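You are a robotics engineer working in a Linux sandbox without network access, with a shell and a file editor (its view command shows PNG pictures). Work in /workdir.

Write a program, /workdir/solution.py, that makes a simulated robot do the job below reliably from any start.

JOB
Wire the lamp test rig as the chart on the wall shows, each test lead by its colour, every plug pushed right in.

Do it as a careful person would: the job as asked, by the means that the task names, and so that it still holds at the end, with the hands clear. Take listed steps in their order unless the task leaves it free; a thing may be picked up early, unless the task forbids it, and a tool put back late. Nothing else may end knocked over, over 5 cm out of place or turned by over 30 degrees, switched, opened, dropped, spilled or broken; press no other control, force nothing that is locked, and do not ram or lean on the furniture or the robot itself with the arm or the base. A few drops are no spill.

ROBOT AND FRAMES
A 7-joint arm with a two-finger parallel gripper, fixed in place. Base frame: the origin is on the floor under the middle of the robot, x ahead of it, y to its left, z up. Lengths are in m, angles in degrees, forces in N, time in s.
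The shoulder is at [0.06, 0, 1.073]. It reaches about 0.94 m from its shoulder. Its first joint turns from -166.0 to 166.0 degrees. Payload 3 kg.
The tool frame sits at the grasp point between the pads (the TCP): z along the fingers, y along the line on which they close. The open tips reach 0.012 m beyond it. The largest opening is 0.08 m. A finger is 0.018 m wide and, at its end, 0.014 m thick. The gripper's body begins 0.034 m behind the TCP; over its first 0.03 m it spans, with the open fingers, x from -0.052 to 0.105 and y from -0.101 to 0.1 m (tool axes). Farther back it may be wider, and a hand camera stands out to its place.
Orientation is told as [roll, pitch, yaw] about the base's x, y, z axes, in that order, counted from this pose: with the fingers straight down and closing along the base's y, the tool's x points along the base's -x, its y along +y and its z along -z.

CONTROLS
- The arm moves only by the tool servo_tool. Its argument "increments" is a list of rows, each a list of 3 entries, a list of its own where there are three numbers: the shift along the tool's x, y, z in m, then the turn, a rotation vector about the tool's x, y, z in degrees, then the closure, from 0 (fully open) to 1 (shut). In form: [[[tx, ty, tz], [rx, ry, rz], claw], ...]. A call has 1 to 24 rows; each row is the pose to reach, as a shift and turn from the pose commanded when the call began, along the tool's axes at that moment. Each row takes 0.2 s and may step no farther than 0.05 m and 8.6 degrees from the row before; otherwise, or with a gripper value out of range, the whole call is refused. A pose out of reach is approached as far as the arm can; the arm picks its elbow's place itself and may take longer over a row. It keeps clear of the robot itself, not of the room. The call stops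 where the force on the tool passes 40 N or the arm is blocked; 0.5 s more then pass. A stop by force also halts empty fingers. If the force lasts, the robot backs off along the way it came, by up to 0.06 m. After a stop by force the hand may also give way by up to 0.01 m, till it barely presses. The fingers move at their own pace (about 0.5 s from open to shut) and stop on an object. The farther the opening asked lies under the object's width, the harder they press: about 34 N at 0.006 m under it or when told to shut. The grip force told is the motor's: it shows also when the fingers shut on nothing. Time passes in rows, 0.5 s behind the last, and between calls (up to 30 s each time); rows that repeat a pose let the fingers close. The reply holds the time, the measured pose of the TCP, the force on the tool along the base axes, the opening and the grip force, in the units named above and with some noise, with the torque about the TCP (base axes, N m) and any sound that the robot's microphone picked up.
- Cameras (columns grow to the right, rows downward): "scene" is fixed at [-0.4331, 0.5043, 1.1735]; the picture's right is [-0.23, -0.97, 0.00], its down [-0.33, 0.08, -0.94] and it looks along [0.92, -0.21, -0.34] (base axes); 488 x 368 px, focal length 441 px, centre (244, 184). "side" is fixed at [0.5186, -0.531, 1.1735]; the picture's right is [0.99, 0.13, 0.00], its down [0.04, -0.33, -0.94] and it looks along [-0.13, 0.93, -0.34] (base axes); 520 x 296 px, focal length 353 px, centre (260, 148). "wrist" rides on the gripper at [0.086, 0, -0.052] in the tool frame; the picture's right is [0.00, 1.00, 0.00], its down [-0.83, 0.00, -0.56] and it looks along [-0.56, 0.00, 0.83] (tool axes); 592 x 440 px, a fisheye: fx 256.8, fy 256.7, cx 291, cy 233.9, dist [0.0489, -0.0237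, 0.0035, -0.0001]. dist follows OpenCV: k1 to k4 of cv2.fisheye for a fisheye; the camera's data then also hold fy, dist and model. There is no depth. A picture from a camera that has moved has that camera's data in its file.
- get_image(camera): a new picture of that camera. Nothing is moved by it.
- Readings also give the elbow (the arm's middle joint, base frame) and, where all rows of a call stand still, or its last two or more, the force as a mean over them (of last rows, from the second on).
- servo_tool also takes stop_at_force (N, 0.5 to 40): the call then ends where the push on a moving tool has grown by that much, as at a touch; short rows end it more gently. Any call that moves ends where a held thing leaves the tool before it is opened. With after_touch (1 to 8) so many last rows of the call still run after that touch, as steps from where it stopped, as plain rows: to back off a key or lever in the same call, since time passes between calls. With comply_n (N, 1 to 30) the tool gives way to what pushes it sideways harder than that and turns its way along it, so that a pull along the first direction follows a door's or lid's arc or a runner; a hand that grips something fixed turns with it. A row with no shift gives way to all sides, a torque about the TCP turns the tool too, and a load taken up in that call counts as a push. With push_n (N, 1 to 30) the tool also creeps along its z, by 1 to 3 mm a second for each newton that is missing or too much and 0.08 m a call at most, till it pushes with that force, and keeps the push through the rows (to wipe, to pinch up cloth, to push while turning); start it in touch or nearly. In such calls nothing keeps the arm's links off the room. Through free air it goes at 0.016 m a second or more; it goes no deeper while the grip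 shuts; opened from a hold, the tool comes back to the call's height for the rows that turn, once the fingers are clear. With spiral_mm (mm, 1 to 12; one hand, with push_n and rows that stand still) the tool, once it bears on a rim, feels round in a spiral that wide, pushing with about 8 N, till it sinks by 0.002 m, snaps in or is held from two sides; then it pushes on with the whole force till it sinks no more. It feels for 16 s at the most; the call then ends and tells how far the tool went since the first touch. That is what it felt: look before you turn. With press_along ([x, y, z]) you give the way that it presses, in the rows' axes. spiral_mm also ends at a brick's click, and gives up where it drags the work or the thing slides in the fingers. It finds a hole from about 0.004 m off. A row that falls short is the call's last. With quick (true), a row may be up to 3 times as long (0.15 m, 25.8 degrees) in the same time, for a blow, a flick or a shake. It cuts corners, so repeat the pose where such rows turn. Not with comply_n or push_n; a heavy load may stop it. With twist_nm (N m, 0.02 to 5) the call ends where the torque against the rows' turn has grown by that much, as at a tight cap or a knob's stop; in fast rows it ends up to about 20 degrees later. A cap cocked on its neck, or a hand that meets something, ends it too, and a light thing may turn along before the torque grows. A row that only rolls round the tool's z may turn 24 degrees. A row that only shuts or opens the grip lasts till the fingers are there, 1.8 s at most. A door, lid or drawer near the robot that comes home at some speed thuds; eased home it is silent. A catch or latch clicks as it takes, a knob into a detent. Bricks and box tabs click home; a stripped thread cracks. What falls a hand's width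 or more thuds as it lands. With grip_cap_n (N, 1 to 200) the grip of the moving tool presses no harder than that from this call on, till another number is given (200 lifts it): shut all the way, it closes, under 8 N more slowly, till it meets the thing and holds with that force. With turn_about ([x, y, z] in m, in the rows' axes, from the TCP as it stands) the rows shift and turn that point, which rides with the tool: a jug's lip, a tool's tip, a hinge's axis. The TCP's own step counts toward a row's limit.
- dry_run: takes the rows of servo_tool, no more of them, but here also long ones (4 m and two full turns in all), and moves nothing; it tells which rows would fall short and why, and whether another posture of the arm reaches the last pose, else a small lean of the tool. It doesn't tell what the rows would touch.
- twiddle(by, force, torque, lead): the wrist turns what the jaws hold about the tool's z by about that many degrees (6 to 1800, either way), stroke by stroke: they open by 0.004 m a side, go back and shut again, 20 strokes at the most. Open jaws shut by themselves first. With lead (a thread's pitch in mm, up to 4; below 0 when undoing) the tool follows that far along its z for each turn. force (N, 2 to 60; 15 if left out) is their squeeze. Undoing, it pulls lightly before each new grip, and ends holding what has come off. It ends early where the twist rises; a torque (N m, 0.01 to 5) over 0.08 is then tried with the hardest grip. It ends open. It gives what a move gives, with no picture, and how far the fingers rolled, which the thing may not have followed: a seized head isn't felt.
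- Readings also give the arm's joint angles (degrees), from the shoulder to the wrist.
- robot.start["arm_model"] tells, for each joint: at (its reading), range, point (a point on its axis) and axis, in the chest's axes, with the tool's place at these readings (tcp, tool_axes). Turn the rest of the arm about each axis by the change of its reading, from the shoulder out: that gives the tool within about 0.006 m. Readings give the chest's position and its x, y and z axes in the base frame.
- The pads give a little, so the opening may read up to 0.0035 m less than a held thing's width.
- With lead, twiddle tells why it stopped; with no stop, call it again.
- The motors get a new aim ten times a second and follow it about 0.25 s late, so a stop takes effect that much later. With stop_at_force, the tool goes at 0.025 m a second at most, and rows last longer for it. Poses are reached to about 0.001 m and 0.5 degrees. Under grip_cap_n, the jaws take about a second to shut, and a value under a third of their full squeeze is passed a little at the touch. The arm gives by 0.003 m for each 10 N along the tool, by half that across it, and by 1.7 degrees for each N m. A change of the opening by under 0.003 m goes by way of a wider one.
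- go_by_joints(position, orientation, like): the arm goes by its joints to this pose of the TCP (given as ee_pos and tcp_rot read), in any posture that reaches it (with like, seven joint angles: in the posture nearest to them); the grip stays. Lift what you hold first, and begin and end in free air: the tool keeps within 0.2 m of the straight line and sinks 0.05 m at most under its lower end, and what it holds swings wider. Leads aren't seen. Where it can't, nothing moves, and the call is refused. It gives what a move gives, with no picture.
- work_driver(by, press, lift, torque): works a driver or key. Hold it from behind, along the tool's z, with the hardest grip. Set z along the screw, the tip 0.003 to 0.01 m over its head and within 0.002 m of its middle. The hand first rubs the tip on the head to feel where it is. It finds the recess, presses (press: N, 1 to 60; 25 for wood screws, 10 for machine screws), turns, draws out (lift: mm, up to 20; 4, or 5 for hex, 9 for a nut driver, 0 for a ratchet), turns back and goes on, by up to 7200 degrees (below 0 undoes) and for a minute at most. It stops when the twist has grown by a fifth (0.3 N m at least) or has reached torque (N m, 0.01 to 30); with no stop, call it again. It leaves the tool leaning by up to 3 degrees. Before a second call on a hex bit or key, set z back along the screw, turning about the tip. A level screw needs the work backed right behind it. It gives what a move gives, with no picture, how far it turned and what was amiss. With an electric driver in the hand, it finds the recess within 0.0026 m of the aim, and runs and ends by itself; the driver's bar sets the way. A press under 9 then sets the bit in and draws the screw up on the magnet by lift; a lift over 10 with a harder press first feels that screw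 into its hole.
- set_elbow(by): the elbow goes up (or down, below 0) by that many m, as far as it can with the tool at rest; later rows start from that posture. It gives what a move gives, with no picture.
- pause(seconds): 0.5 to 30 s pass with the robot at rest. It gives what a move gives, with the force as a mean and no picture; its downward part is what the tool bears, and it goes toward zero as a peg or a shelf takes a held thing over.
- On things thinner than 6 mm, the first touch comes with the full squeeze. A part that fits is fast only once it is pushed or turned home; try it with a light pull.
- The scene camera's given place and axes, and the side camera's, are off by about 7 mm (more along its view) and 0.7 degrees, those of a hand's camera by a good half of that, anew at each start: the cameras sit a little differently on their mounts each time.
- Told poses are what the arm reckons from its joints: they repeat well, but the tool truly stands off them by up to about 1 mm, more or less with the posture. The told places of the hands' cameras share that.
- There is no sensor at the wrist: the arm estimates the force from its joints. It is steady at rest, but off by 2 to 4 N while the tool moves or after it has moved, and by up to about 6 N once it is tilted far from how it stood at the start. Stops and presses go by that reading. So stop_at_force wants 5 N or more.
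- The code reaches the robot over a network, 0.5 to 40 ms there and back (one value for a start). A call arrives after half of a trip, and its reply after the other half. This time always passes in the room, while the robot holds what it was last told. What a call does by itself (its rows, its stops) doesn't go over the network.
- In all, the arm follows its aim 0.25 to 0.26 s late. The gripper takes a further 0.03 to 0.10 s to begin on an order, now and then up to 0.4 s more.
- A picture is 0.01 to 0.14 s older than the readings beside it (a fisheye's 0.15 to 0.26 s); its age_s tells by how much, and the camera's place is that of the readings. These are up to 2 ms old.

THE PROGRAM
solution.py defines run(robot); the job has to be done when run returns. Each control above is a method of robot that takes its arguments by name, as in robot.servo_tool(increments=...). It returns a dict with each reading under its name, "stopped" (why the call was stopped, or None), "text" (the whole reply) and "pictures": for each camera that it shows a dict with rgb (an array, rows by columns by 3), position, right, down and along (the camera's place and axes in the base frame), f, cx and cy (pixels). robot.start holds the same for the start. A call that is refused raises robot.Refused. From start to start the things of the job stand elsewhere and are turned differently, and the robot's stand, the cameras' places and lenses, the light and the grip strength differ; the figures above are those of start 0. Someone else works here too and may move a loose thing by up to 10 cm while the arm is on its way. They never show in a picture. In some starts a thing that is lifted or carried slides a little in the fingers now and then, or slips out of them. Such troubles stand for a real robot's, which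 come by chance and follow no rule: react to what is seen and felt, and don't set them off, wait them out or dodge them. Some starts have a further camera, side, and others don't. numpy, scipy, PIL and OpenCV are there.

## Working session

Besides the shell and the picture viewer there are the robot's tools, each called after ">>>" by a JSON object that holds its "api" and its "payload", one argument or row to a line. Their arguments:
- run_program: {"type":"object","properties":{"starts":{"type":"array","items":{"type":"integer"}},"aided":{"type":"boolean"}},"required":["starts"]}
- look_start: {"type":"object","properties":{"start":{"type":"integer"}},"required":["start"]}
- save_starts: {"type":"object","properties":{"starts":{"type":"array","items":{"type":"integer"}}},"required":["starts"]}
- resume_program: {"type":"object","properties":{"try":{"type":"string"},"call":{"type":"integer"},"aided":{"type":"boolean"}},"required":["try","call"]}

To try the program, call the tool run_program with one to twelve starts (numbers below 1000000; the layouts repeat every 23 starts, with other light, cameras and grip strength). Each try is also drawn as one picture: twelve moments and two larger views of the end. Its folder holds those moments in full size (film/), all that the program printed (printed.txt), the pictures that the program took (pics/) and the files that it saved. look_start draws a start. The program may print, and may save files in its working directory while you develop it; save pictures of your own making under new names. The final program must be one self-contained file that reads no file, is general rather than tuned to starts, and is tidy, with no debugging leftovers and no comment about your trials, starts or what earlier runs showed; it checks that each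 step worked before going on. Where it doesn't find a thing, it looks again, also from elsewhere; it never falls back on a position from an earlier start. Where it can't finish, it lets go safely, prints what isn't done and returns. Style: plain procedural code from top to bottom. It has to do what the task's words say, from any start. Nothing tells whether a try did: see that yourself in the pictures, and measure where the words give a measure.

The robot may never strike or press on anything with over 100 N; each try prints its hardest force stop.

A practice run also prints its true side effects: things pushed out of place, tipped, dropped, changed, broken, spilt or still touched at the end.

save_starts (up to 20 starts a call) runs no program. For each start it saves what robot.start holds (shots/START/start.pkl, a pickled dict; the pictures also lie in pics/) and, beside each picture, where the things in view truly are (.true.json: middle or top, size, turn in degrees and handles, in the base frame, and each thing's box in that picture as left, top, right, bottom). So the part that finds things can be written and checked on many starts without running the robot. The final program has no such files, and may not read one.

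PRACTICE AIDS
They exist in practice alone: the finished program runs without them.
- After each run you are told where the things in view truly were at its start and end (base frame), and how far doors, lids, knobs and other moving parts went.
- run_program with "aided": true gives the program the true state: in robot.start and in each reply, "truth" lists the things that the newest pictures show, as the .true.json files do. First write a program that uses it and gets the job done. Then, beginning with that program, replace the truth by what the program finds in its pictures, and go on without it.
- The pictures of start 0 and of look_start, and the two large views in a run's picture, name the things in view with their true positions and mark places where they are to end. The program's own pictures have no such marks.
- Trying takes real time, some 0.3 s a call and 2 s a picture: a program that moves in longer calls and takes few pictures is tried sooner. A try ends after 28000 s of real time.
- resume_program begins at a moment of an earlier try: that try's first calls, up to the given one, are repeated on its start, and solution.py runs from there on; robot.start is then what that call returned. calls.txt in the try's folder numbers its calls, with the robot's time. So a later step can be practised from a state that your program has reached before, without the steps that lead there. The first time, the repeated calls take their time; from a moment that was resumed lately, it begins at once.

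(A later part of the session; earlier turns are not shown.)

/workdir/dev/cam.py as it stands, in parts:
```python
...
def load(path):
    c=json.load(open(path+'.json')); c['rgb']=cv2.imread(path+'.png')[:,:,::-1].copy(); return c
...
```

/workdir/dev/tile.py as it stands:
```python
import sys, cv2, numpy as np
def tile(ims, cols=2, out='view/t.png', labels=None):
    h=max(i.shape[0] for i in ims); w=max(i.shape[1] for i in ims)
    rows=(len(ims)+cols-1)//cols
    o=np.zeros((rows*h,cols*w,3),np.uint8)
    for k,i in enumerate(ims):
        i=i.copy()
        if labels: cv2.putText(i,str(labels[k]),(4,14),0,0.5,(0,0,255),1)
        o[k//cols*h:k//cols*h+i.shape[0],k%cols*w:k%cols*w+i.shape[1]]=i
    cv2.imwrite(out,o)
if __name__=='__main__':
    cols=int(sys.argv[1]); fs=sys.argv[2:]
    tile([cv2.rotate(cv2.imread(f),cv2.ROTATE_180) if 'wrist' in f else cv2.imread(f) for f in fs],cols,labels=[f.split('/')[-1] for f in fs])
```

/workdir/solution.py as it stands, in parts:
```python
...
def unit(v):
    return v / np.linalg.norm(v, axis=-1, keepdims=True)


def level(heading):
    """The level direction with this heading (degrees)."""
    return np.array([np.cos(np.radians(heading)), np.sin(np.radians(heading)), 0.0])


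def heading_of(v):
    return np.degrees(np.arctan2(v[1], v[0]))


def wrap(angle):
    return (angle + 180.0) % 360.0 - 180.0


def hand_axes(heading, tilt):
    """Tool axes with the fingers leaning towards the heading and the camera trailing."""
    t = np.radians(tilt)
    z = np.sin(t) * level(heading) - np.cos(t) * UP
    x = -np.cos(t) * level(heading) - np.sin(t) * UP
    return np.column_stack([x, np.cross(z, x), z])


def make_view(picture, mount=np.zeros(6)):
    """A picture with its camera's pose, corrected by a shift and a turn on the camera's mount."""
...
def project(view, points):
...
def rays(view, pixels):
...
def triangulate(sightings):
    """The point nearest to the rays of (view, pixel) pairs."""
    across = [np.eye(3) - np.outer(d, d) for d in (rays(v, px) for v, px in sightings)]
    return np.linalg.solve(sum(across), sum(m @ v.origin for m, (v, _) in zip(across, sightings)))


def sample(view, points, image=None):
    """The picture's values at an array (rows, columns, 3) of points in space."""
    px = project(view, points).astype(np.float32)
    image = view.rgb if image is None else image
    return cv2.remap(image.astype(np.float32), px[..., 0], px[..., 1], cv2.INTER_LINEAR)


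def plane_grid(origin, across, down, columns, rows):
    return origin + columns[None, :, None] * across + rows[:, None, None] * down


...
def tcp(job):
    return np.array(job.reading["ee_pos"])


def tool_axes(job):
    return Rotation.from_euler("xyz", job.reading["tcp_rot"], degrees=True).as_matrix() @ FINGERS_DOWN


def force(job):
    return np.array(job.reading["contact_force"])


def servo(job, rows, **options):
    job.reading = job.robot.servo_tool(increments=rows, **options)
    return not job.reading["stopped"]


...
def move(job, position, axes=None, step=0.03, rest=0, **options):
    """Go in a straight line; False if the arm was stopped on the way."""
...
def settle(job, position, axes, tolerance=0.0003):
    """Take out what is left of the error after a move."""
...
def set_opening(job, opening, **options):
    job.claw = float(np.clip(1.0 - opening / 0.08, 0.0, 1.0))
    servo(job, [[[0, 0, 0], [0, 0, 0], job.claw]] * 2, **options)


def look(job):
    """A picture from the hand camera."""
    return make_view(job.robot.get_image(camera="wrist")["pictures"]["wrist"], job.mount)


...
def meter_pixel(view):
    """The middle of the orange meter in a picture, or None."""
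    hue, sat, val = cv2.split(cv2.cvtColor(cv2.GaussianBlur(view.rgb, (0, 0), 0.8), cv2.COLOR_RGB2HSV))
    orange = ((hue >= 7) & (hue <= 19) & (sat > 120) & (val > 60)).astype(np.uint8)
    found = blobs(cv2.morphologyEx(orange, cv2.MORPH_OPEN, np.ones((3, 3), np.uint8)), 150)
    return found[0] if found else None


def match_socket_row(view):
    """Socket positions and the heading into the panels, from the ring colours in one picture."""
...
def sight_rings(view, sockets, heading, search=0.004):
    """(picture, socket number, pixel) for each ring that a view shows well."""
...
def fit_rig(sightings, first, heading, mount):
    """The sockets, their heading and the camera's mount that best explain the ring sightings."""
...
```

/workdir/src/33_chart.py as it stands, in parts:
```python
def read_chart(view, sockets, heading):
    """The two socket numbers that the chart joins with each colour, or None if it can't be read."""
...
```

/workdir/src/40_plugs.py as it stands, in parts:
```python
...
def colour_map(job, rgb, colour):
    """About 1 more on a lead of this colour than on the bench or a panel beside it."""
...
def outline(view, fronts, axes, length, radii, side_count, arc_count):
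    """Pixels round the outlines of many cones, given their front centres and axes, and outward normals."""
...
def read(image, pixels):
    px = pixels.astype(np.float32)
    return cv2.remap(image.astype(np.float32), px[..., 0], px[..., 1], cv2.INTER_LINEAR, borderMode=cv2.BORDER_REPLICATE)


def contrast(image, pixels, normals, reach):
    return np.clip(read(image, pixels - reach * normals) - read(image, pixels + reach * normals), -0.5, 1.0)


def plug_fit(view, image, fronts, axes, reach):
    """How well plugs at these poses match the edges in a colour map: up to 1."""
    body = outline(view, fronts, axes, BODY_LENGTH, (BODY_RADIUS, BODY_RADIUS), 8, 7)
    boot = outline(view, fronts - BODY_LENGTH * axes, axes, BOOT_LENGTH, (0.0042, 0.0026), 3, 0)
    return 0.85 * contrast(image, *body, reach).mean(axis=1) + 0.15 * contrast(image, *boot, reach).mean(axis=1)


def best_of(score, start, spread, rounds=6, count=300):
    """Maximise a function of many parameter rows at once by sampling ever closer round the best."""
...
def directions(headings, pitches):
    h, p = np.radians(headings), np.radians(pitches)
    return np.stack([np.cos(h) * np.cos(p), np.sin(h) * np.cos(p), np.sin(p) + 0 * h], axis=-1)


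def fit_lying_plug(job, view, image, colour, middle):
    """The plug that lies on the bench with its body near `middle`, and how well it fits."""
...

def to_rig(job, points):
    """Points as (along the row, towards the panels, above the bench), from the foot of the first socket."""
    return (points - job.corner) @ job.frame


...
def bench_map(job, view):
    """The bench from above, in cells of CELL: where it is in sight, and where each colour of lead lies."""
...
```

```bash
cd /workdir; cat > src/00_head.py <<'E'
"""Wire the lamp test rig as the wall chart shows.

The hand camera finds the row of sockets, reads the chart and is calibrated on the sockets.
Each plug is then picked off the bench, measured in the fingers, pushed into its socket and checked.
"""
from itertools import combinations, product
from types import SimpleNamespace

import cv2
import numpy as np
from scipy.optimize import least_squares
from scipy.spatial.transform import Rotation

UP = np.array([0.0, 0.0, 1.0])
FINGERS_DOWN = np.diag([-1.0, 1.0, -1.0])
COLOURS = ("red", "black", "yellow", "blue")

# The sockets from left to right: name, ring colour, distance along the row of instruments.
SOCKETS = [("SUPPLY +", "red", 0.0), ("SUPPLY -", "black", 0.060),
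           ("METER A", "red", 0.163), ("METER V", "red", 0.215), ("METER COM", "black", 0.267),
           ("LAMP -", "black", 0.358), ("LAMP +", "red", 0.410), ("LAMP SENSOR", "blue", 0.462),
           ("LUX IN", "blue", 0.562), ("LUX OUT", "yellow", 0.618)]
ROW = np.array([s[2] for s in SOCKETS])
RING_RADIUS = 0.0095
SOCKET_HEIGHT = 0.048
WALL_DISTANCE = 0.17

# The instruments as boxes in the rig's frame: left, right, front, back, top.
INSTRUMENTS = [(-0.042, 0.102, 0.0, 0.15, 0.125), (0.128, 0.302, 0.0, 0.15, 0.115),
               (0.323, 0.497, 0.0, 0.15, 0.100), (0.380, 0.440, 0.03, 0.15, 0.150),
               (0.528, 0.652, 0.0, 0.15, 0.115), (-1.0, 2.0, 0.15, 0.5, 2.0)]

BODY_LENGTH, BODY_RADIUS, PIN_LENGTH, BOOT_LENGTH = 0.032, 0.0065, 0.016, 0.011
HELD_OPENING = 0.0115

# The map of the bench, in the rig's frame.
CELL = 0.001
MAP_ALONG = np.arange(-0.25, 0.85, CELL)
MAP_TOWARDS = np.arange(-0.42, 0.08, CELL)

TRAVEL_HEIGHT = 0.08


E
python3 - <<'E'
import re
s=open('/workdir/src/40_plugs.py').read()
a=s.index('def to_rig'); 
s=s[:a]+'''def bench_map(job):
    """The bench from above, from a new picture: where it is in sight, and where each colour of lead lies."""
    view = look(job)
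    cells = plane_grid(from_rig(job, 0.0, 0.0, 0.005), job.frame[:, 0], job.frame[:, 1], MAP_ALONG, MAP_TOWARDS)
    px = project(view, cells)
    height, width = view.rgb.shape[:2]
    seen = (px.min(axis=2) > 1) & (px[..., 0] < width - 2) & (px[..., 1] < height - 2)
    seen &= read(cv2.erode(view.rgb.max(axis=2), np.ones((5, 5), np.uint8)), px) > 8
    seen &= ((cells - view.origin) @ tool_axes(job) @ (0.9, 0.0, 1.0) > 0) | (job.claw < 0.9)
    seen &= (MAP_TOWARDS[:, None] < -0.004) | (MAP_ALONG < -0.06) | (MAP_ALONG > 0.68)
    left, right, front = job.edges
    on_bench = (MAP_ALONG > left) & (MAP_ALONG < right) & (MAP_TOWARDS[:, None] > front)
    maps = {c: colour_map(job, view.rgb, c) for c in COLOURS}
    leads = {c: read(maps[c], px) * (seen & on_bench) for c in COLOURS}
    leads["black"] = cv2.morphologyEx(read(maps["black"], px), cv2.MORPH_TOPHAT, np.ones((25, 25), np.uint8))
    leads["black"] = np.clip(1.4 * leads["black"] - 0.3, 0.0, 1.0) * (seen & on_bench)
    return SimpleNamespace(view=view, cells=cells, seen=seen, maps=maps, leads=leads)


def find_plugs(job, bench, colour, near=None, within=0.0):
    """The plugs of a colour that lie on the bench, the clearest first."""
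    density = cv2.GaussianBlur(bench.leads[colour], (0, 0), 0.0045 / CELL)
    if near is not None:
        density *= np.linalg.norm(bench.cells - near, axis=2) < within
    plugs = []
    for _ in range(6):
        row, column = np.unravel_index(np.argmax(density), density.shape)
        if density[row, column] < 0.33:
            break
        cv2.circle(density, (int(column), int(row)), int(0.016 / CELL), 0.0, -1)
        plug = fit_lying_plug(job, bench.view, bench.maps[colour], colour, bench.cells[row, column])
        if plug.fit > 0.42:
            plugs.append(plug)
    plugs.sort(key=lambda p: -p.rank)
    return [p for k, p in enumerate(plugs) if not any(overlap(p, q) for q in plugs[:k])]


def overlap(a, b):
    """Whether two fits are of the same plug."""
    apart = a.centre - b.centre
    return abs(apart @ level(b.heading)) < 0.03 and abs(apart @ level(b.heading + 90.0)) < 0.009


def measure_held_plug(job, colour, guess):
    """The front centre and axis, in the tool's frame, of the plug in the fingers; None if it isn't there."""
    view, origin, axes = look(job), tcp(job), tool_axes(job)
    image = colour_map(job, view.rgb, colour)
    pivot = guess.front - 0.024 * guess.axis
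    tilt = np.degrees(np.arctan2(guess.axis[2], -guess.axis[0]))
    above = np.cross((0.0, -1.0, 0.0), guess.axis)
    spread = np.array([0.003, 0.002, 8.0, 0.0006, 1.0])

    def poses(x):
        pointing = directions(180.0 - x[:, 4], tilt - x[:, 2])
        pivots = pivot + np.outer(x[:, 0], guess.axis) + np.outer(x[:, 1], above) + np.outer(x[:, 3], (0, 1, 0))
        return pivots + 0.024 * pointing, pointing

    def score(x, reach):
        fronts, pointing = poses(x)
        body = outline(view, origin + fronts @ axes.T, pointing @ axes.T, BODY_LENGTH, (BODY_RADIUS, BODY_RADIUS), 3, 14)
        return contrast(image, *body, reach).mean(axis=1) - 0.004 * np.sum((x / spread) ** 2, axis=1)

    x, _ = best_of(lambda x: score(x, 3.0), np.zeros(5), 1.5 * spread, 3, 900)
    x, fit = best_of(lambda x: score(x, 1.8), x, 0.4 * spread, 8, 450)
    fronts, pointing = poses(x[None])
    log('held', colour, (x * (1000, 1000, 1, 1000, 1)).round(1), round(fit, 2))  #DEBUG
    keep('held', view, colour, origin, axes, guess, fronts[0], pointing[0])  #DEBUG
    return SimpleNamespace(front=fronts[0], axis=pointing[0]) if fit > 0.15 else None


def measure_gap(job, view, k, colour):
    """How far the plug in a socket stands out from the panel; None if none of this colour is there."""
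    image = colour_map(job, view.rgb, colour)
    spread = np.array([0.006, 0.001, 0.001, 3.0])

    def score(x):
        fronts = job.sockets[k] + np.column_stack([x[:, 1], -x[:, 0], x[:, 2]]) @ job.frame.T
        fit = plug_fit(view, image, fronts, directions(np.full(len(x), job.heading), x[:, 3]), 1.8)
        return fit - 0.01 * np.sum((x[:, 1:] / spread[1:]) ** 2, axis=1)

    x, fit = best_of(score, (0.003, 0.0, 0.0, 0.0), spread, 7, 400)
    log('gap', k, colour, (x * (1000, 1000, 1000, 1)).round(1), round(fit, 2))  #DEBUG
    return x[0] if fit > 0.3 else None


'''
open('/workdir/src/40_plugs.py','w').write(s)
E
cat > src/25_clear.py <<'E'
def to_rig(job, points):
    """Points as (along the row, towards the panels, above the bench), from the foot of the first socket."""
    return (points - job.corner) @ job.frame


def from_rig(job, along, towards, height):
    return job.corner + job.frame @ np.array([along, towards, height])


def box_surface(low, high, spacing=0.008):
    ticks = [np.linspace(a, b, int((b - a) / spacing) + 2) for a, b in zip(low, high)]
    points = np.stack(np.meshgrid(*ticks), axis=-1).reshape(-1, 3)
    return points[np.any(np.isclose(points, low) | np.isclose(points, high), axis=1)]


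# The hand in the tool's frame: its body, the block on its leading side, one finger and the camera.
HAND = np.vstack([box_surface((-0.021, -0.103, -0.06), (0.021, 0.103, -0.034)),
                  box_surface((-0.03, -0.1, -0.13), (0.03, 0.1, -0.06), 0.016),
                  box_surface((-0.052, -0.022, -0.087), (-0.03, 0.022, -0.045))])
FINGER = np.vstack([box_surface((-0.009, 0.0, -0.008), (0.009, 0.014, 0.012)),
                    box_surface((-0.01, 0.004, -0.034), (0.01, 0.026, -0.008))])
CAMERA, CAMERA_RADIUS = np.array([0.086, 0.0, -0.052]), 0.02


def clearance(job, position, axes, opening, skip=None):
    """The least distance from the hand at this pose to the instruments and the plugs in them."""
    finger = FINGER + (0.0, 0.5 * opening, 0.0)
    points = to_rig(job, position + np.vstack([HAND, finger, finger * (1, -1, 1), CAMERA]) @ axes.T)
    boxes = np.array(INSTRUMENTS + [(ROW[k] - BODY_RADIUS, ROW[k] + BODY_RADIUS, -0.04, 0.0, SOCKET_HEIGHT + BODY_RADIUS)
                                    for k in job.plugged if k != skip])
    low = np.column_stack([boxes[:, 0], boxes[:, 2], np.full(len(boxes), -1.0)])
    outside = np.maximum(low[:, None] - points, points - boxes[:, None, [1, 3, 4]])
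    distance = np.linalg.norm(np.maximum(outside, 0.0), axis=2) + np.minimum(outside.max(axis=2), 0.0)
    distance[:, -1] -= CAMERA_RADIUS
    return distance.min()


def line_clearance(job, start, end):
    """The least clearance on the straight way between two (position, axes) poses."""
    turn = Rotation.from_matrix(start[1].T @ end[1]).as_rotvec()
    return min(clearance(job, start[0] + s * (end[0] - start[0]), start[1] @ Rotation.from_rotvec(s * turn).as_matrix(),
                         job.reading["opening"]) for s in np.linspace(0.08, 0.92, 12))


def travel(job, position, axes, **options):
    """Go to a pose above the leads, swinging out from the panels where the straight way is too close."""
    start, end = (tcp(job), tool_axes(job)), (position, axes)
    for out in np.arange(0.0, 0.13, 0.03):
        shift = -out * job.frame[:, 1]
        way = (start[0] + shift, start[1]), (end[0] + shift, end[1])
        if line_clearance(job, *way) > 0.012:
            break
    if out > 0 and not (move(job, *way[0]) and move(job, *way[1])):
        return False
    return move(job, position, axes, **options)


E
cat > src/50_survey.py <<'E'
# ---------------------------------------------------------------- the survey

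def locate_meter(job):
    """Roughly the top of the meter, from the first pictures and, if need be, a look round."""
    views = [make_view(p) for p in job.robot.start["pictures"].values()]
    radius, height = np.linalg.norm(tcp(job)[:2]), tcp(job)[2]
    for heading in (heading_of(tcp(job)) + turn for turn in (0.0, 35.0, -35.0, 70.0, -70.0, 0.0)):
        sightings = [(v, px) for v, px in ((v, meter_pixel(v)) for v in views) if px is not None]
        for pair in combinations(sightings, 2):
            point = triangulate(pair)
            sights = [rays(v, px) for v, px in pair]
            misses = [np.linalg.norm(np.cross(point - v.origin, d)) for (v, _), d in zip(pair, sights)]
            if max(misses) < 0.04 and sights[0] @ sights[1] < 0.94:
                return point
        move(job, radius * level(heading) + height * UP, hand_axes(heading, 10.0), step=0.04, rest=2)
        views.insert(0, look(job))
    return None


def find_rig(job):
    """Find the sockets and read the chart; True when both are known."""
    meter = locate_meter(job)
    if meter is None:
        return False
    facing, job.claw = heading_of(meter), 1.0
    for back, right, up, tilt in [(0.27, 0.06, 0.2, 50), (0.22, 0.06, 0.15, 40), (0.25, 0.0, 0.27, 50), (0.3, 0.12, 0.22, 45)]:
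        move(job, meter - back * level(facing) + right * level(facing - 90.0) + up * UP, hand_axes(facing, tilt),
             step=0.04, rest=3)
        view = look(job)
        row = match_socket_row(view)
        if row is None:
            continue
        set_rig(job, *row)
        facing = job.heading
        job.wiring = read_chart(view, *row)
        if job.wiring:
            return True
    return False


def set_rig(job, sockets, heading):
    job.sockets, job.heading = sockets, heading
    job.frame = np.column_stack([level(heading - 90.0), level(heading), UP])
    job.corner = sockets[0] - SOCKET_HEIGHT * UP
    job.bench = job.corner[2]


def calibrate(job):
    """Look at the sockets from many sides, then fit their places and the camera's true place on the hand."""
    sightings, error = [], np.inf
    for along, towards, height, turn, tilt in [
            (0.22, -0.11, 0.21, -30, 15), (0.12, -0.10, 0.17, 25, 0), (0.31, -0.11, 0.18, 0, 30),
            (0.46, -0.10, 0.17, -30, 5), (0.48, -0.11, 0.19, 30, 20), (0.51, -0.08, 0.09, 0, 23),
            (0.38, -0.08, 0.09, 0, 23), (0.22, -0.08, 0.09, 0, 23), (0.05, -0.08, 0.09, 0, 23)]:
        move(job, from_rig(job, along, towards, height), hand_axes(job.heading + turn, tilt), step=0.035, rest=3)
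        sightings += sight_rings(look(job), job.sockets, job.heading, 0.009)
        if len(sightings) >= 4:
            sockets, heading, job.mount, error = fit_rig(sightings, job.sockets[0], job.heading, job.mount)
            set_rig(job, sockets, heading)
    log('calib', len(sightings), job.sockets[0].round(4), round(job.heading, 2), (job.mount * 1000).round(1), round(error, 2))  #DEBUG
    keep('calib', sightings)  #DEBUG
    return len(sightings) >= 20 and error < 1.0


def go_to_overview(job, along=0.31, towards=-0.13, height=0.25):
    job.claw = 1.0
    travel(job, from_rig(job, along, towards, height), hand_axes(job.heading, 0.0), step=0.04, rest=3)


def measure_bench(job):
    """The bench's colour, and its left, right and front edges."""
    go_to_overview(job, towards=-0.16, height=0.3)
    rgb = sample(look(job), plane_grid(job.corner, job.frame[:, 0], job.frame[:, 1], MAP_ALONG, MAP_TOWARDS)) + 6.0
    columns, rows = (MAP_ALONG > 0.05) & (MAP_ALONG < 0.55), (MAP_TOWARDS > -0.17) & (MAP_TOWARDS < -0.04)
    job.bench_rgb = np.median(rgb[rows][:, columns], axis=(0, 1))
    tint = np.log(rgb / job.bench_rgb)
    alike = (np.ptp(tint, axis=2) < 0.14) & (tint[..., 1] > -0.55)
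    across = MAP_ALONG[alike[rows].mean(axis=0) > 0.5]
    deep = MAP_TOWARDS[alike[:, columns].mean(axis=1) > 0.6]
    job.edges = across.min() + 0.008, across.max() - 0.008, deep.min() + 0.003
    log('edges', np.round(job.edges, 3), job.bench_rgb)  #DEBUG


def feel_bench(job):
    """Touch the bench with the fingertips at a clear spot, to know its height exactly."""
    bench = bench_map(job)
    free = (sum(bench.leads.values()) < 0.3) & bench.seen
    room = np.minimum(cv2.distanceTransform(free.astype(np.uint8), cv2.DIST_L2, 3) * CELL, 0.035)
    room -= 0.03 * np.abs(MAP_ALONG - 0.31) + ((MAP_TOWARDS < -0.22) | (MAP_TOWARDS > -0.075))[:, None]
    row, column = np.unravel_index(np.argmax(room), room.shape)
    spot, axes = from_rig(job, MAP_ALONG[column], MAP_TOWARDS[row], 0.0), hand_axes(job.heading, 10.0)
    travel(job, spot + TRAVEL_HEIGHT * UP, axes)
    move(job, spot + 0.024 * UP, axes, step=0.02)
    for _ in range(3):
        move(job, spot + 0.006 * UP, axes, step=0.003, stop_at_force=8.0)
        height = tcp(job)[2] - fingertip_depth(10.0)
        if job.reading["stopped"] and abs(height - job.bench) < 0.003:
            log('bench', round(job.bench, 4), round(height, 4))  #DEBUG
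            job.bench = height
            break
    move(job, spot + TRAVEL_HEIGHT * UP, axes)


def fingertip_depth(tilt):
    """How far the fingers reach below the TCP."""
    return 0.012 * np.cos(np.radians(tilt)) + 0.009 * np.sin(np.radians(tilt))


E
cat > src/60_pick.py <<'E'
# ---------------------------------------------------------------- picking a plug up

def clutter_round(job, bench, plug):
    """The places near a plug that other leads or plugs take up."""
    taken = np.max(list(bench.leads.values()), axis=0) > 0.45
    points = bench.cells[taken & (np.linalg.norm(bench.cells - plug.centre, axis=2) < 0.07)]
    own = bench.leads[plug.colour][taken & (np.linalg.norm(bench.cells - plug.centre, axis=2) < 0.07)] > 0.3
    own |= bench.leads["black"][taken & (np.linalg.norm(bench.cells - plug.centre, axis=2) < 0.07)] > 2.0
    aside = np.abs((points - plug.centre) @ level(plug.heading + 90.0))
    along = (points - plug.centre) @ level(plug.heading)
    return points[~((own & (aside < 0.0105)) | ((aside < 0.008) & (np.abs(along) < 0.018)))]


def grasp_at(job, plug, tilt, skew, back):
    """A grasp `back` behind the plug's front, with the hand turned by `skew` from the plug's heading."""
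    s = np.radians(abs(skew))
    position = plug.centre + (0.5 * BODY_LENGTH - back) * level(plug.heading)
    position[2] = job.bench + fingertip_depth(tilt) + 0.0008
    return SimpleNamespace(plug=plug, tilt=tilt, skew=skew, back=back, position=position,
                           axes=hand_axes(plug.heading + skew, tilt),
                           opening=0.013 / abs(np.cos(s)) + 0.022 * abs(np.tan(s)) + 0.007)


def grasp_cost(job, grasp, clutter, others):
    """How awkward a grasp is: 0 for a free one, infinite if the hand would hit something."""
    if clearance(job, grasp.position, grasp.axes, grasp.opening) < 0.003:
        return np.inf
    camera = grasp.position + grasp.axes @ CAMERA
    for other in others:
        along = np.clip((camera - other.centre) @ level(other.heading), -0.02, 0.016)
        if np.linalg.norm(camera - other.centre - along * level(other.heading)) < CAMERA_RADIUS + BODY_RADIUS + 0.001:
            return np.inf
    heading = grasp.plug.heading + grasp.skew
    middle = grasp.position + 0.006 * np.sin(np.radians(grasp.tilt)) * level(heading)
    along, aside = np.abs((clutter - middle) @ level(heading)), np.abs((clutter - middle) @ level(heading + 90.0))
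    under_fingers = np.sum((along < 0.011) & (aside < 0.5 * grasp.opening + 0.015)) * (CELL / 0.001) ** 2
    return min(under_fingers / 10.0, 3.0 + under_fingers / 100.0)


def plan_grasp(job, bench, plug, others):
    """The best grasp from which the plug can go straight into a socket."""
    clutter = clutter_round(job, bench, plug)
    square = np.sign(wrap(job.heading - plug.heading))
    best, best_cost = None, np.inf
    for tilt, skew, back in product((23, 20), (0, 10, 20, 30), (0.026,)):
        grasp = grasp_at(job, plug, tilt, square * skew, back)
        grasp.cost = (23 - tilt) / 10.0 + (skew / 25.0) ** 2
        if grasp.cost < best_cost:
            grasp.cost += grasp_cost(job, grasp, clutter, others)
            if grasp.cost < best_cost:
                best, best_cost = grasp, grasp.cost
    return best


def pick(job, grasp, others):
    """Take a closer look at the plug and grip it; returns where it should sit in the hand, or None."""
    plug = grasp.plug
    job.claw = 1.0 - 0.06 / 0.08
    travel(job, grasp.position + (TRAVEL_HEIGHT - 0.015) * UP, grasp.axes, rest=2)
    bench = bench_map(job)
    near = find_plugs(job, bench, plug.colour, plug.centre, 0.03)
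    log('near', [(to_rig(job, p.centre).round(4), round(p.heading, 1), round(p.fit, 2)) for p in near])  #DEBUG
    check_truth(job, near)  #DEBUG
    keep('near', bench.view, plug, near)  #DEBUG
    if not near or abs(wrap(near[0].heading - plug.heading)) > 20.0:
        return None
    grasp = plan_grasp(job, bench, near[0], others)
    if grasp is None:
        return None
    log('grasp', grasp.tilt, grasp.skew, grasp.back, round(grasp.cost, 2))  #DEBUG
    job.claw = 1.0 - grasp.opening / 0.08
    above = grasp.position + 0.016 * UP
    move(job, above, grasp.axes, step=0.015, rest=1)
    settle(job, above, grasp.axes, 0.0006)
    move(job, grasp.position, grasp.axes, step=0.004, stop_at_force=12.0)
    log('down', (to_rig(job, tcp(job)) - to_rig(job, grasp.position)).round(4), job.reading['contact_force'], job.reading['stopped'])  #DEBUG
    if tcp(job)[2] > grasp.position[2] + 0.0004 and not job.reading["stopped"]:
        move(job, grasp.position, grasp.axes, step=0.004)
    set_opening(job, 0.0)
    log('shut', job.reading['opening'], job.reading['grasp_force'], round(tcp(job)[2] - grasp.position[2], 4))  #DEBUG
    if abs(job.reading["opening"] - HELD_OPENING) > 0.0015:
        let_go(job)
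        return None
    axis = tool_axes(job).T @ level(grasp.plug.heading + grasp.skew)
    front = tool_axes(job).T @ ((job.bench + BODY_RADIUS - tcp(job)[2]) * UP) + grasp.back * axis
    return SimpleNamespace(front=front * (1, 0, 1), axis=unit(axis * (1, 0, 1)))


def let_go(job):
    """Open the fingers a little and rise clear."""
    set_opening(job, max(0.024, job.reading["opening"] + 0.008))
    rise(job)


def rise(job):
    if to_rig(job, tcp(job))[2] < TRAVEL_HEIGHT:
        back = 0.02 if to_rig(job, tcp(job))[1] > -0.04 else 0.0
        along, towards, _ = to_rig(job, tcp(job))
        move(job, from_rig(job, along, towards - back, TRAVEL_HEIGHT + back), step=0.015)


E
cat > src/70_insert.py <<'E'
# ---------------------------------------------------------------- plugging in

def holding(job):
    return abs(job.reading["opening"] - HELD_OPENING) < 0.002


def tilt_of(held):
    """The hand's tilt that makes the held plug level."""
    return np.degrees(np.arctan2(held.axis[2], -held.axis[0]))


def gap_of(job, k, held):
    """How far the held plug's body still is from the panel."""
    return (job.sockets[k] - tcp(job) - tool_axes(job) @ held.front) @ job.frame[:, 1]


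def nudge(job, distance):
    """Shift the commanded pose towards the panel, keeping the strain that the arm has."""
    shift = tool_axes(job).T @ job.frame[:, 1] * distance
    count = int(np.ceil(abs(distance) / 0.002))
    return servo(job, [[list(shift * min(n / count, 1.0)), [0, 0, 0], job.claw] for n in range(1, count + 2)])


def push_in(job, k, held):
    """Push the held plug on till it is "home", "blocked" outside the hole, or the hand is "cramped"."""
    inward, start, idle = job.frame[:, 1], tcp(job), force(job)
    room = 0.0
    while room < 0.035 and clearance(job, start + room * inward, tool_axes(job), HELD_OPENING, k) > 0.0015:
        room += 0.0005
    commanded, outcome = 0.0, "blocked"
    for _ in range(20):
        gap, push, gone = gap_of(job, k, held), (idle - force(job)) @ inward, (tcp(job) - start) @ inward
        log('   push', np.round([gap * 1000, push, commanded * 1000, gone * 1000, room * 1000], 1), (to_rig(job, tcp(job) + tool_axes(job) @ held.front) - to_rig(job, job.sockets[k]))[[0, 2]].round(4) * 1000, ((force(job) - idle) @ job.frame)[[0, 2]].round(1))  #DEBUG
        if not holding(job) or (gap > 0.0115 and push > 9.0):
            break
        if push > 19.0 or commanded - gone > 0.012:
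            outcome = "home" if gap < 0.0035 else "blocked"
            break
        if gone > room - 0.0008:
            outcome = "cramped"
            break
        step = min(0.005 if push < 4.0 and not 0.0135 < gap < 0.019 else 0.0028, room - gone)
        nudge(job, step)
        commanded += step
    strain = commanded - (tcp(job) - start) @ inward
    if strain > 0.001:
        nudge(job, -strain)
    return outcome


def regrip_in_socket(job, k, gap):
    """Grip a plug that stands in its socket with the hand leaning far back, clear of the panel."""
    axes = hand_axes(job.heading, 32.0)
    position = job.sockets[k] - (gap + 0.026) * job.frame[:, 1] + 0.006 * UP
    set_opening(job, 0.022)
    move(job, position, axes, step=0.01, rest=1)
    settle(job, position, axes, 0.0005)
    set_opening(job, 0.0)
    return SimpleNamespace(front=axes.T @ (0.026 * job.frame[:, 1] - 0.006 * UP), axis=axes.T @ job.frame[:, 1])


def plug_in(job, k, colour, held):
    """Carry the held plug to a socket and push it home; True if that worked."""
    right, inward = job.frame[:, 0], job.frame[:, 1]
    neighbour = np.argsort(np.abs(ROW - ROW[k]))[1]
    aside = 0.026 * np.sign(ROW[neighbour] - ROW[k])
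    rise(job)
    outcome = "blocked"
    for attempt in range(4):
        axes = hand_axes(job.heading, tilt_of(held))
        travel(job, job.sockets[k] - 0.046 * inward + aside * right + 0.022 * UP - axes @ held.front, axes, rest=3)
        held = measure_held_plug(job, colour, held) if holding(job) else None
        if held is None:
            break
        axes = hand_axes(job.heading, tilt_of(held))
        ready = job.sockets[k] - (PIN_LENGTH + 0.005) * inward - axes @ held.front
        move(job, ready - 0.01 * inward, axes, step=0.015)
        move(job, ready, axes, step=0.005, rest=1)
        settle(job, ready, axes)
        outcome = push_in(job, k, held)
        log('outcome', outcome)  #DEBUG
        if outcome == "cramped":
            held = regrip_in_socket(job, k, gap_of(job, k, held))
            outcome = push_in(job, k, held)
            log('outcome', outcome)  #DEBUG
        if outcome == "home":
            break
        move(job, ready - 0.01 * inward, step=0.004)
    let_go(job)
    return outcome == "home"


E
cat > src/90_main.py <<'E'
# ---------------------------------------------------------------- the job

def open_sockets(job, colour):
    return [k for k in job.wiring[colour] if k not in job.plugged]


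def choose_next(job, bench):
    """The grasp and the socket to do next, and all the loose plugs in sight."""
    loose = {c: find_plugs(job, bench, c)[:len(open_sockets(job, c))] for c in COLOURS if open_sockets(job, c)}
    everything = sum(loose.values(), [])
    log('loose', ' '.join(f"{p.colour}({to_rig(job, p.centre)[0]:.3f},{to_rig(job, p.centre)[1]:.3f},{wrap(p.heading - job.heading):.0f},{p.fit:.2f})" for p in everything))  #DEBUG
    keep('over', bench.view, dict(job.plugged), everything)  #DEBUG
    best, best_cost = None, np.inf
    for colour, plugs in loose.items():
        sockets = open_sockets(job, colour)
        plugs.sort(key=lambda p: to_rig(job, p.centre)[0])
        if len(plugs) == 1:
            sockets.sort(key=lambda k: np.linalg.norm(job.sockets[k] - plugs[0].centre))
        for plug, k in zip(plugs, sockets):
            grasp = plan_grasp(job, bench, plug, [p for p in everything if p is not plug])
            if grasp is not None:
                along, towards, _ = to_rig(job, plug.centre)
                cost = grasp.cost - 5.0 * towards + 3.0 * abs(along - ROW[k]) + 0.3 * len(sockets)
                if cost < best_cost:
                    best, best_cost = (grasp, k), cost
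    return best, everything


def inspect(job):
    """Look at every socket that was plugged; returns the gaps of those whose plug stands out."""
    gaps = {}
    for colour, ends in job.wiring.items():
        pass
    job.claw = 1.0
    for along in (0.07, 0.3, 0.5):
        travel(job, from_rig(job, along, -0.045, 0.15), hand_axes(job.heading, 8.0), rest=3)
        view = look(job)
        keep('inspect', view)  #DEBUG
        for k, colour in list(job.plugged.items()):
            if abs(ROW[k] - along) < 0.105:
                gaps[k] = measure_gap(job, view, k, colour)
    return gaps


def run(robot):
    job = SimpleNamespace(robot=robot, reading=robot.start, claw=0.0, mount=np.zeros(6), plugged={})
    debug_start(job)  #DEBUG
    if not find_rig(job):
        print("Nothing is wired: the rig or its chart was not found.")
        return
    if not calibrate(job):
        print("Nothing is wired: the sockets could not be measured.")
        return
    measure_bench(job)
    feel_bench(job)
    for _ in range(14):
        if len(job.plugged) == 8:
            break
        go_to_overview(job)
        choice, loose = choose_next(job, bench_map(job))
        if choice is None:
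            continue
        grasp, k = choice
        log('== next', grasp.plug.colour, SOCKETS[k][0], round(grasp.cost, 2), job.reading['time_s'])  #DEBUG
        held = pick(job, grasp, [p for p in loose if p is not grasp.plug])
        if held is not None and plug_in(job, k, grasp.plug.colour, held):
            job.plugged[k] = grasp.plug.colour
    inspect(job)
    go_to_overview(job)
    debug_end(job)  #DEBUG
E
cat > dev/debug.py <<'E'
import pickle
DBG={'job':None,'keep':[],'log':[]}
def log(*a): DBG['log'].append(' '.join(str(x) for x in a)); open('log.txt','a').write(DBG['log'][-1]+'\n')
def keep(*a): DBG['keep'].append(a)
def debug_start(job): DBG['job']=job; DBG['keep']=[]; DBG['log']=[]
def check_truth(job,plugs):
    t=job.reading.get('truth')
    if not t: return
    t=t['things'] if isinstance(t,dict) else t
    for p in plugs:
        c=[x for x in t if x['name']==p.colour+' test plug']
        if c:
            x=min(c,key=lambda x:np.linalg.norm(np.array(x['centre'])-p.centre)); e=p.centre+0.008*level(p.heading)-x['centre']
            log('   err along %.1f side %.1f z %.1f yaw %.0f'%(1000*e@level(p.heading),1000*e@level(p.heading+90),1000*e[2],(p.heading-x['yaw'])%180-90))
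def debug_end(job):
    st={k:v for k,v in vars(job).items() if k!='robot'}
    pickle.dump((st,DBG['keep']),open('keep.pkl','wb'))
    print('plugged',len(job.plugged),'picks',sum(l.startswith('== next') for l in DBG['log']),'outcomes',''.join(l.split()[1][0] for l in DBG['log'] if l.startswith('outcome')))
E
cat > build.sh <<'E'
#!/bin/bash
cd /workdir
if [ "$1" = final ]; then cat src/[0-9]*.py | grep -v '#DEBUG' > solution.py; else cat src/[0-9]*.py dev/debug.py $1 > solution.py; fi
python3 -c "import ast;ast.parse(open('/workdir/solution.py').read())"
E
chmod +x build.sh; ./build.sh
cat > dev/lib.py <<'E'
import glob,sys,json,pickle,os
sys.path.insert(0,'/workdir/dev')
from tile import tile
exec(''.join(open(f).read() for f in sorted(glob.glob('/workdir/src/[0-9]*.py'))+['/workdir/dev/debug.py']))
def log(*a): print(*a)
np.set_printoptions(suppress=True,linewidth=160,precision=4)
def loadpic(path):
    path=path.replace('.png','')
    c=json.load(open(path+'.json')); c['rgb']=cv2.imread(path+'.png')[:,:,::-1].copy(); return c
def bgr(x): return np.clip(x,0,255).astype(np.uint8)[:,:,::-1].copy()
def loadrun(d):
    st,kp=pickle.load(open(d+'/keep.pkl','rb')); return SimpleNamespace(**st),kp
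E
```

```text
(no output)
```

>>> {"api": "run_program", "payload": {
  "starts": [0],
  "aided": true
}}

```text
start 0: the program ran to its end; ended at 166 s after 117 calls; force stops 0; side effects: none; picture: runs/009_start0/film.png
truly, at the start (base frame, m): red test lead middle [0.136, 0.529, 0.742]; red test plug middle [0.234, 0.603, 0.746], turned -77.0 degrees; red test plug middle [0.256, 0.505, 0.746], turned -77.0 degrees; black test lead middle [0.308, 0.335, 0.743]; black test plug middle [0.314, 0.498, 0.746], turned -45.0 degrees; black test plug middle [0.433, 0.377, 0.746], turned -45.0 degrees; yellow test lead middle [0.356, 0.168, 0.742]; yellow test plug middle [0.354, 0.29, 0.747], turned -23.0 degrees; yellow test plug middle [0.446, 0.251, 0.746], turned -23.0 degrees; blue test lead middle [0.457, 0.042, 0.741]; blue test plug middle [0.541, 0.13, 0.746], turned -68.0 degrees; blue test plug middle [0.579, 0.038, 0.746], turned -68.0 degrees
truly, at the end (base frame, m): red test lead middle [0.136, 0.529, 0.742]; red test plug middle [0.234, 0.603, 0.746], turned -77.0 degrees; red test plug middle [0.256, 0.505, 0.746], turned -77.0 degrees; black test lead middle [0.378, 0.318, 0.743]; black test plug middle [0.31, 0.498, 0.746], turned -7.0 degrees; black test plug middle [0.548, 0.32, 0.746], turned -75.0 degrees; yellow test lead middle [0.364, 0.169, 0.742]; yellow test plug middle [0.394, 0.281, 0.746], turned -39.0 degrees; yellow test plug middle [0.444, 0.25, 0.746], turned -18.0 degrees; blue test lead middle [0.457, 0.042, 0.741]; blue test plug middle [0.541, 0.13, 0.746], turned -68.0 degrees; blue test plug middle [0.579, 0.038, 0.746], turned -68.0 degrees
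plugged 1 picks 14 outcomes h
```

```bash
cd /workdir; d=$(ls -d runs/* | tail -1); cat $d/log.txt | cut -c1-250 | head -150
```

```text
calib 67 [0.301  0.5961 0.7908] 45.03 [ 2.2  5.3 -5.3 -6.9  4.8 -3.9] 0.46
edges [-0.162  0.567 -0.21 ] [188.125   185.65918 148.75   ]
bench 0.7428 0.7402
loose red(0.022,-0.098,-26,0.61) red(-0.067,-0.043,-21,0.59) black(0.075,-0.063,2,0.75) black(0.249,-0.065,0,0.62) yellow(0.351,-0.147,22,0.81) yellow(0.258,-0.184,23,0.69) blue(0.500,-0.166,-24,0.83)
== next black LAMP - 0.16 30.2
near [(array([ 0.2496, -0.0677,  0.0039]), np.float64(44.6), 0.49)]
   err along 2.0 side -1.4 z 0.7 yaw -0
grasp 20 0.0 0.026 0.3
down [ 0.0004  0.0001 -0.0003] [1.2, 0.9, 1.1] None
shut 0.0118 34.3 -0.0004
held black [  0.8  -0.9 -22.6  -1.3  -0.4] 0.76
   push [20.9  0.   0.   0.  35. ] [-0.3  0.5] [0. 0.]
   push [15.7  0.1  5.   5.2 35. ] [-0.3 -0.1] [-0.7  1.1]
   push [12.7  1.1  7.8  8.1 35. ] [0.4 0.1] [-0.9  1. ]
   push [ 9.9  5.1 12.8 11.  35. ] [0.5 0.2] [-0.7  1.3]
   push [ 9.8 10.9 15.6 11.1 35. ] [ 0.5 -0.2] [-1.1  2.1]
   push [ 9.1 13.9 18.4 11.8 35. ] [ 0.6 -1.8] [-1.4  0.6]
   push [ 5.7 13.3 21.2 15.2 35. ] [ 0.6 -3.9] [-1.1 -1.9]
   push [ 4.3 16.2 24.  16.7 35. ] [ 0.8 -4.3] [-0.4 -2.8]
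   push [ 3.1 18.9 26.8 17.9 35. ] [ 0.8 -5.1] [-1.1 -4.3]
   push [-0.8 18.  29.6 21.7 35. ] [ 1.1 -3.9] [-0.9 -4.8]
   push [-3.2 19.2 32.4 24.1 35. ] [ 1.1 -5. ] [-1.1 -6.1]
outcome home
loose red(0.027,-0.102,-33,0.60) red(-0.059,-0.048,-34,0.58) black(0.081,-0.068,39,0.66) yellow(0.290,-0.164,6,0.78) yellow(0.350,-0.150,28,0.77) blue(0.499,-0.167,-24,0.78)
== next black SUPPLY - 0.0 66.7
near []
loose red(0.027,-0.102,-33,0.59) red(-0.059,-0.048,-33,0.56) black(0.081,-0.068,39,0.67) yellow(0.291,-0.164,6,0.79) yellow(0.351,-0.150,28,0.76) blue(0.499,-0.166,-23,0.79)
== next black SUPPLY - 0.0 73.5
near []
loose red(0.027,-0.102,-32,0.60) red(-0.059,-0.049,-33,0.56) black(0.081,-0.068,38,0.66) yellow(0.291,-0.164,7,0.79) yellow(0.351,-0.150,28,0.76) blue(0.499,-0.167,-23,0.80)
== next black SUPPLY - 0.0 80.4
near []
loose red(0.026,-0.101,-32,0.60) red(-0.059,-0.048,-33,0.58) black(0.081,-0.068,39,0.67) yellow(0.290,-0.163,6,0.78) yellow(0.350,-0.149,28,0.77) blue(0.498,-0.166,-24,0.81)
== next black SUPPLY - 0.0 87.2
near []
loose red(0.027,-0.102,-32,0.60) red(-0.059,-0.048,-33,0.56) black(0.081,-0.068,39,0.68) yellow(0.290,-0.164,6,0.78) yellow(0.350,-0.149,28,0.76) blue(0.499,-0.166,-24,0.78)
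== next black SUPPLY - 0.0 94.1
near []
loose red(0.027,-0.102,-32,0.60) red(-0.059,-0.049,-32,0.57) black(0.081,-0.069,38,0.66) yellow(0.291,-0.164,7,0.78) yellow(0.351,-0.150,28,0.76) blue(0.499,-0.167,-23,0.81)
== next black SUPPLY - 0.0 101.0
near []
loose red(0.026,-0.102,-32,0.59) red(-0.059,-0.049,-33,0.57) black(0.081,-0.068,39,0.66) yellow(0.290,-0.164,7,0.78) yellow(0.351,-0.150,28,0.76) blue(0.499,-0.167,-24,0.79)
== next black SUPPLY - 0.0 107.8
near []
loose red(0.027,-0.102,-32,0.60) red(-0.059,-0.048,-33,0.57) black(0.081,-0.068,39,0.65) yellow(0.290,-0.164,7,0.79) yellow(0.350,-0.150,28,0.75) blue(0.499,-0.166,-23,0.78)
== next black SUPPLY - 0.0 114.6
near []
loose red(0.027,-0.102,-33,0.60) red(-0.059,-0.049,-33,0.58) black(0.081,-0.068,39,0.64) yellow(0.291,-0.164,6,0.78) yellow(0.351,-0.150,28,0.76) blue(0.499,-0.167,-23,0.79)
== next black SUPPLY - 0.0 121.4
near []
loose red(0.027,-0.102,-32,0.60) red(-0.059,-0.048,-33,0.57) black(0.081,-0.068,39,0.62) yellow(0.290,-0.164,6,0.78) yellow(0.350,-0.149,28,0.75) blue(0.499,-0.166,-23,0.80)
== next black SUPPLY - 0.0 128.4
near []
loose red(0.027,-0.102,-33,0.59) red(-0.058,-0.048,-33,0.56) black(0.081,-0.068,39,0.64) yellow(0.291,-0.164,6,0.78) yellow(0.350,-0.149,28,0.75) blue(0.499,-0.167,-24,0.80)
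== next black SUPPLY - 0.0 135.3
near []
loose red(0.027,-0.102,-32,0.59) red(-0.058,-0.049,-33,0.57) black(0.081,-0.069,39,0.64) yellow(0.291,-0.164,6,0.78) yellow(0.351,-0.150,28,0.75) blue(0.499,-0.167,-23,0.79)
== next black SUPPLY - 0.0 142.2
near []
loose red(0.027,-0.102,-32,0.60) red(-0.058,-0.048,-33,0.57) black(0.081,-0.068,40,0.64) yellow(0.291,-0.164,6,0.78) yellow(0.351,-0.150,28,0.75) blue(0.499,-0.166,-24,0.79)
== next black SUPPLY - 0.0 149.2
near []
gap 5 black [-1.9 -0.5  0.1  2.2] 0.28
```

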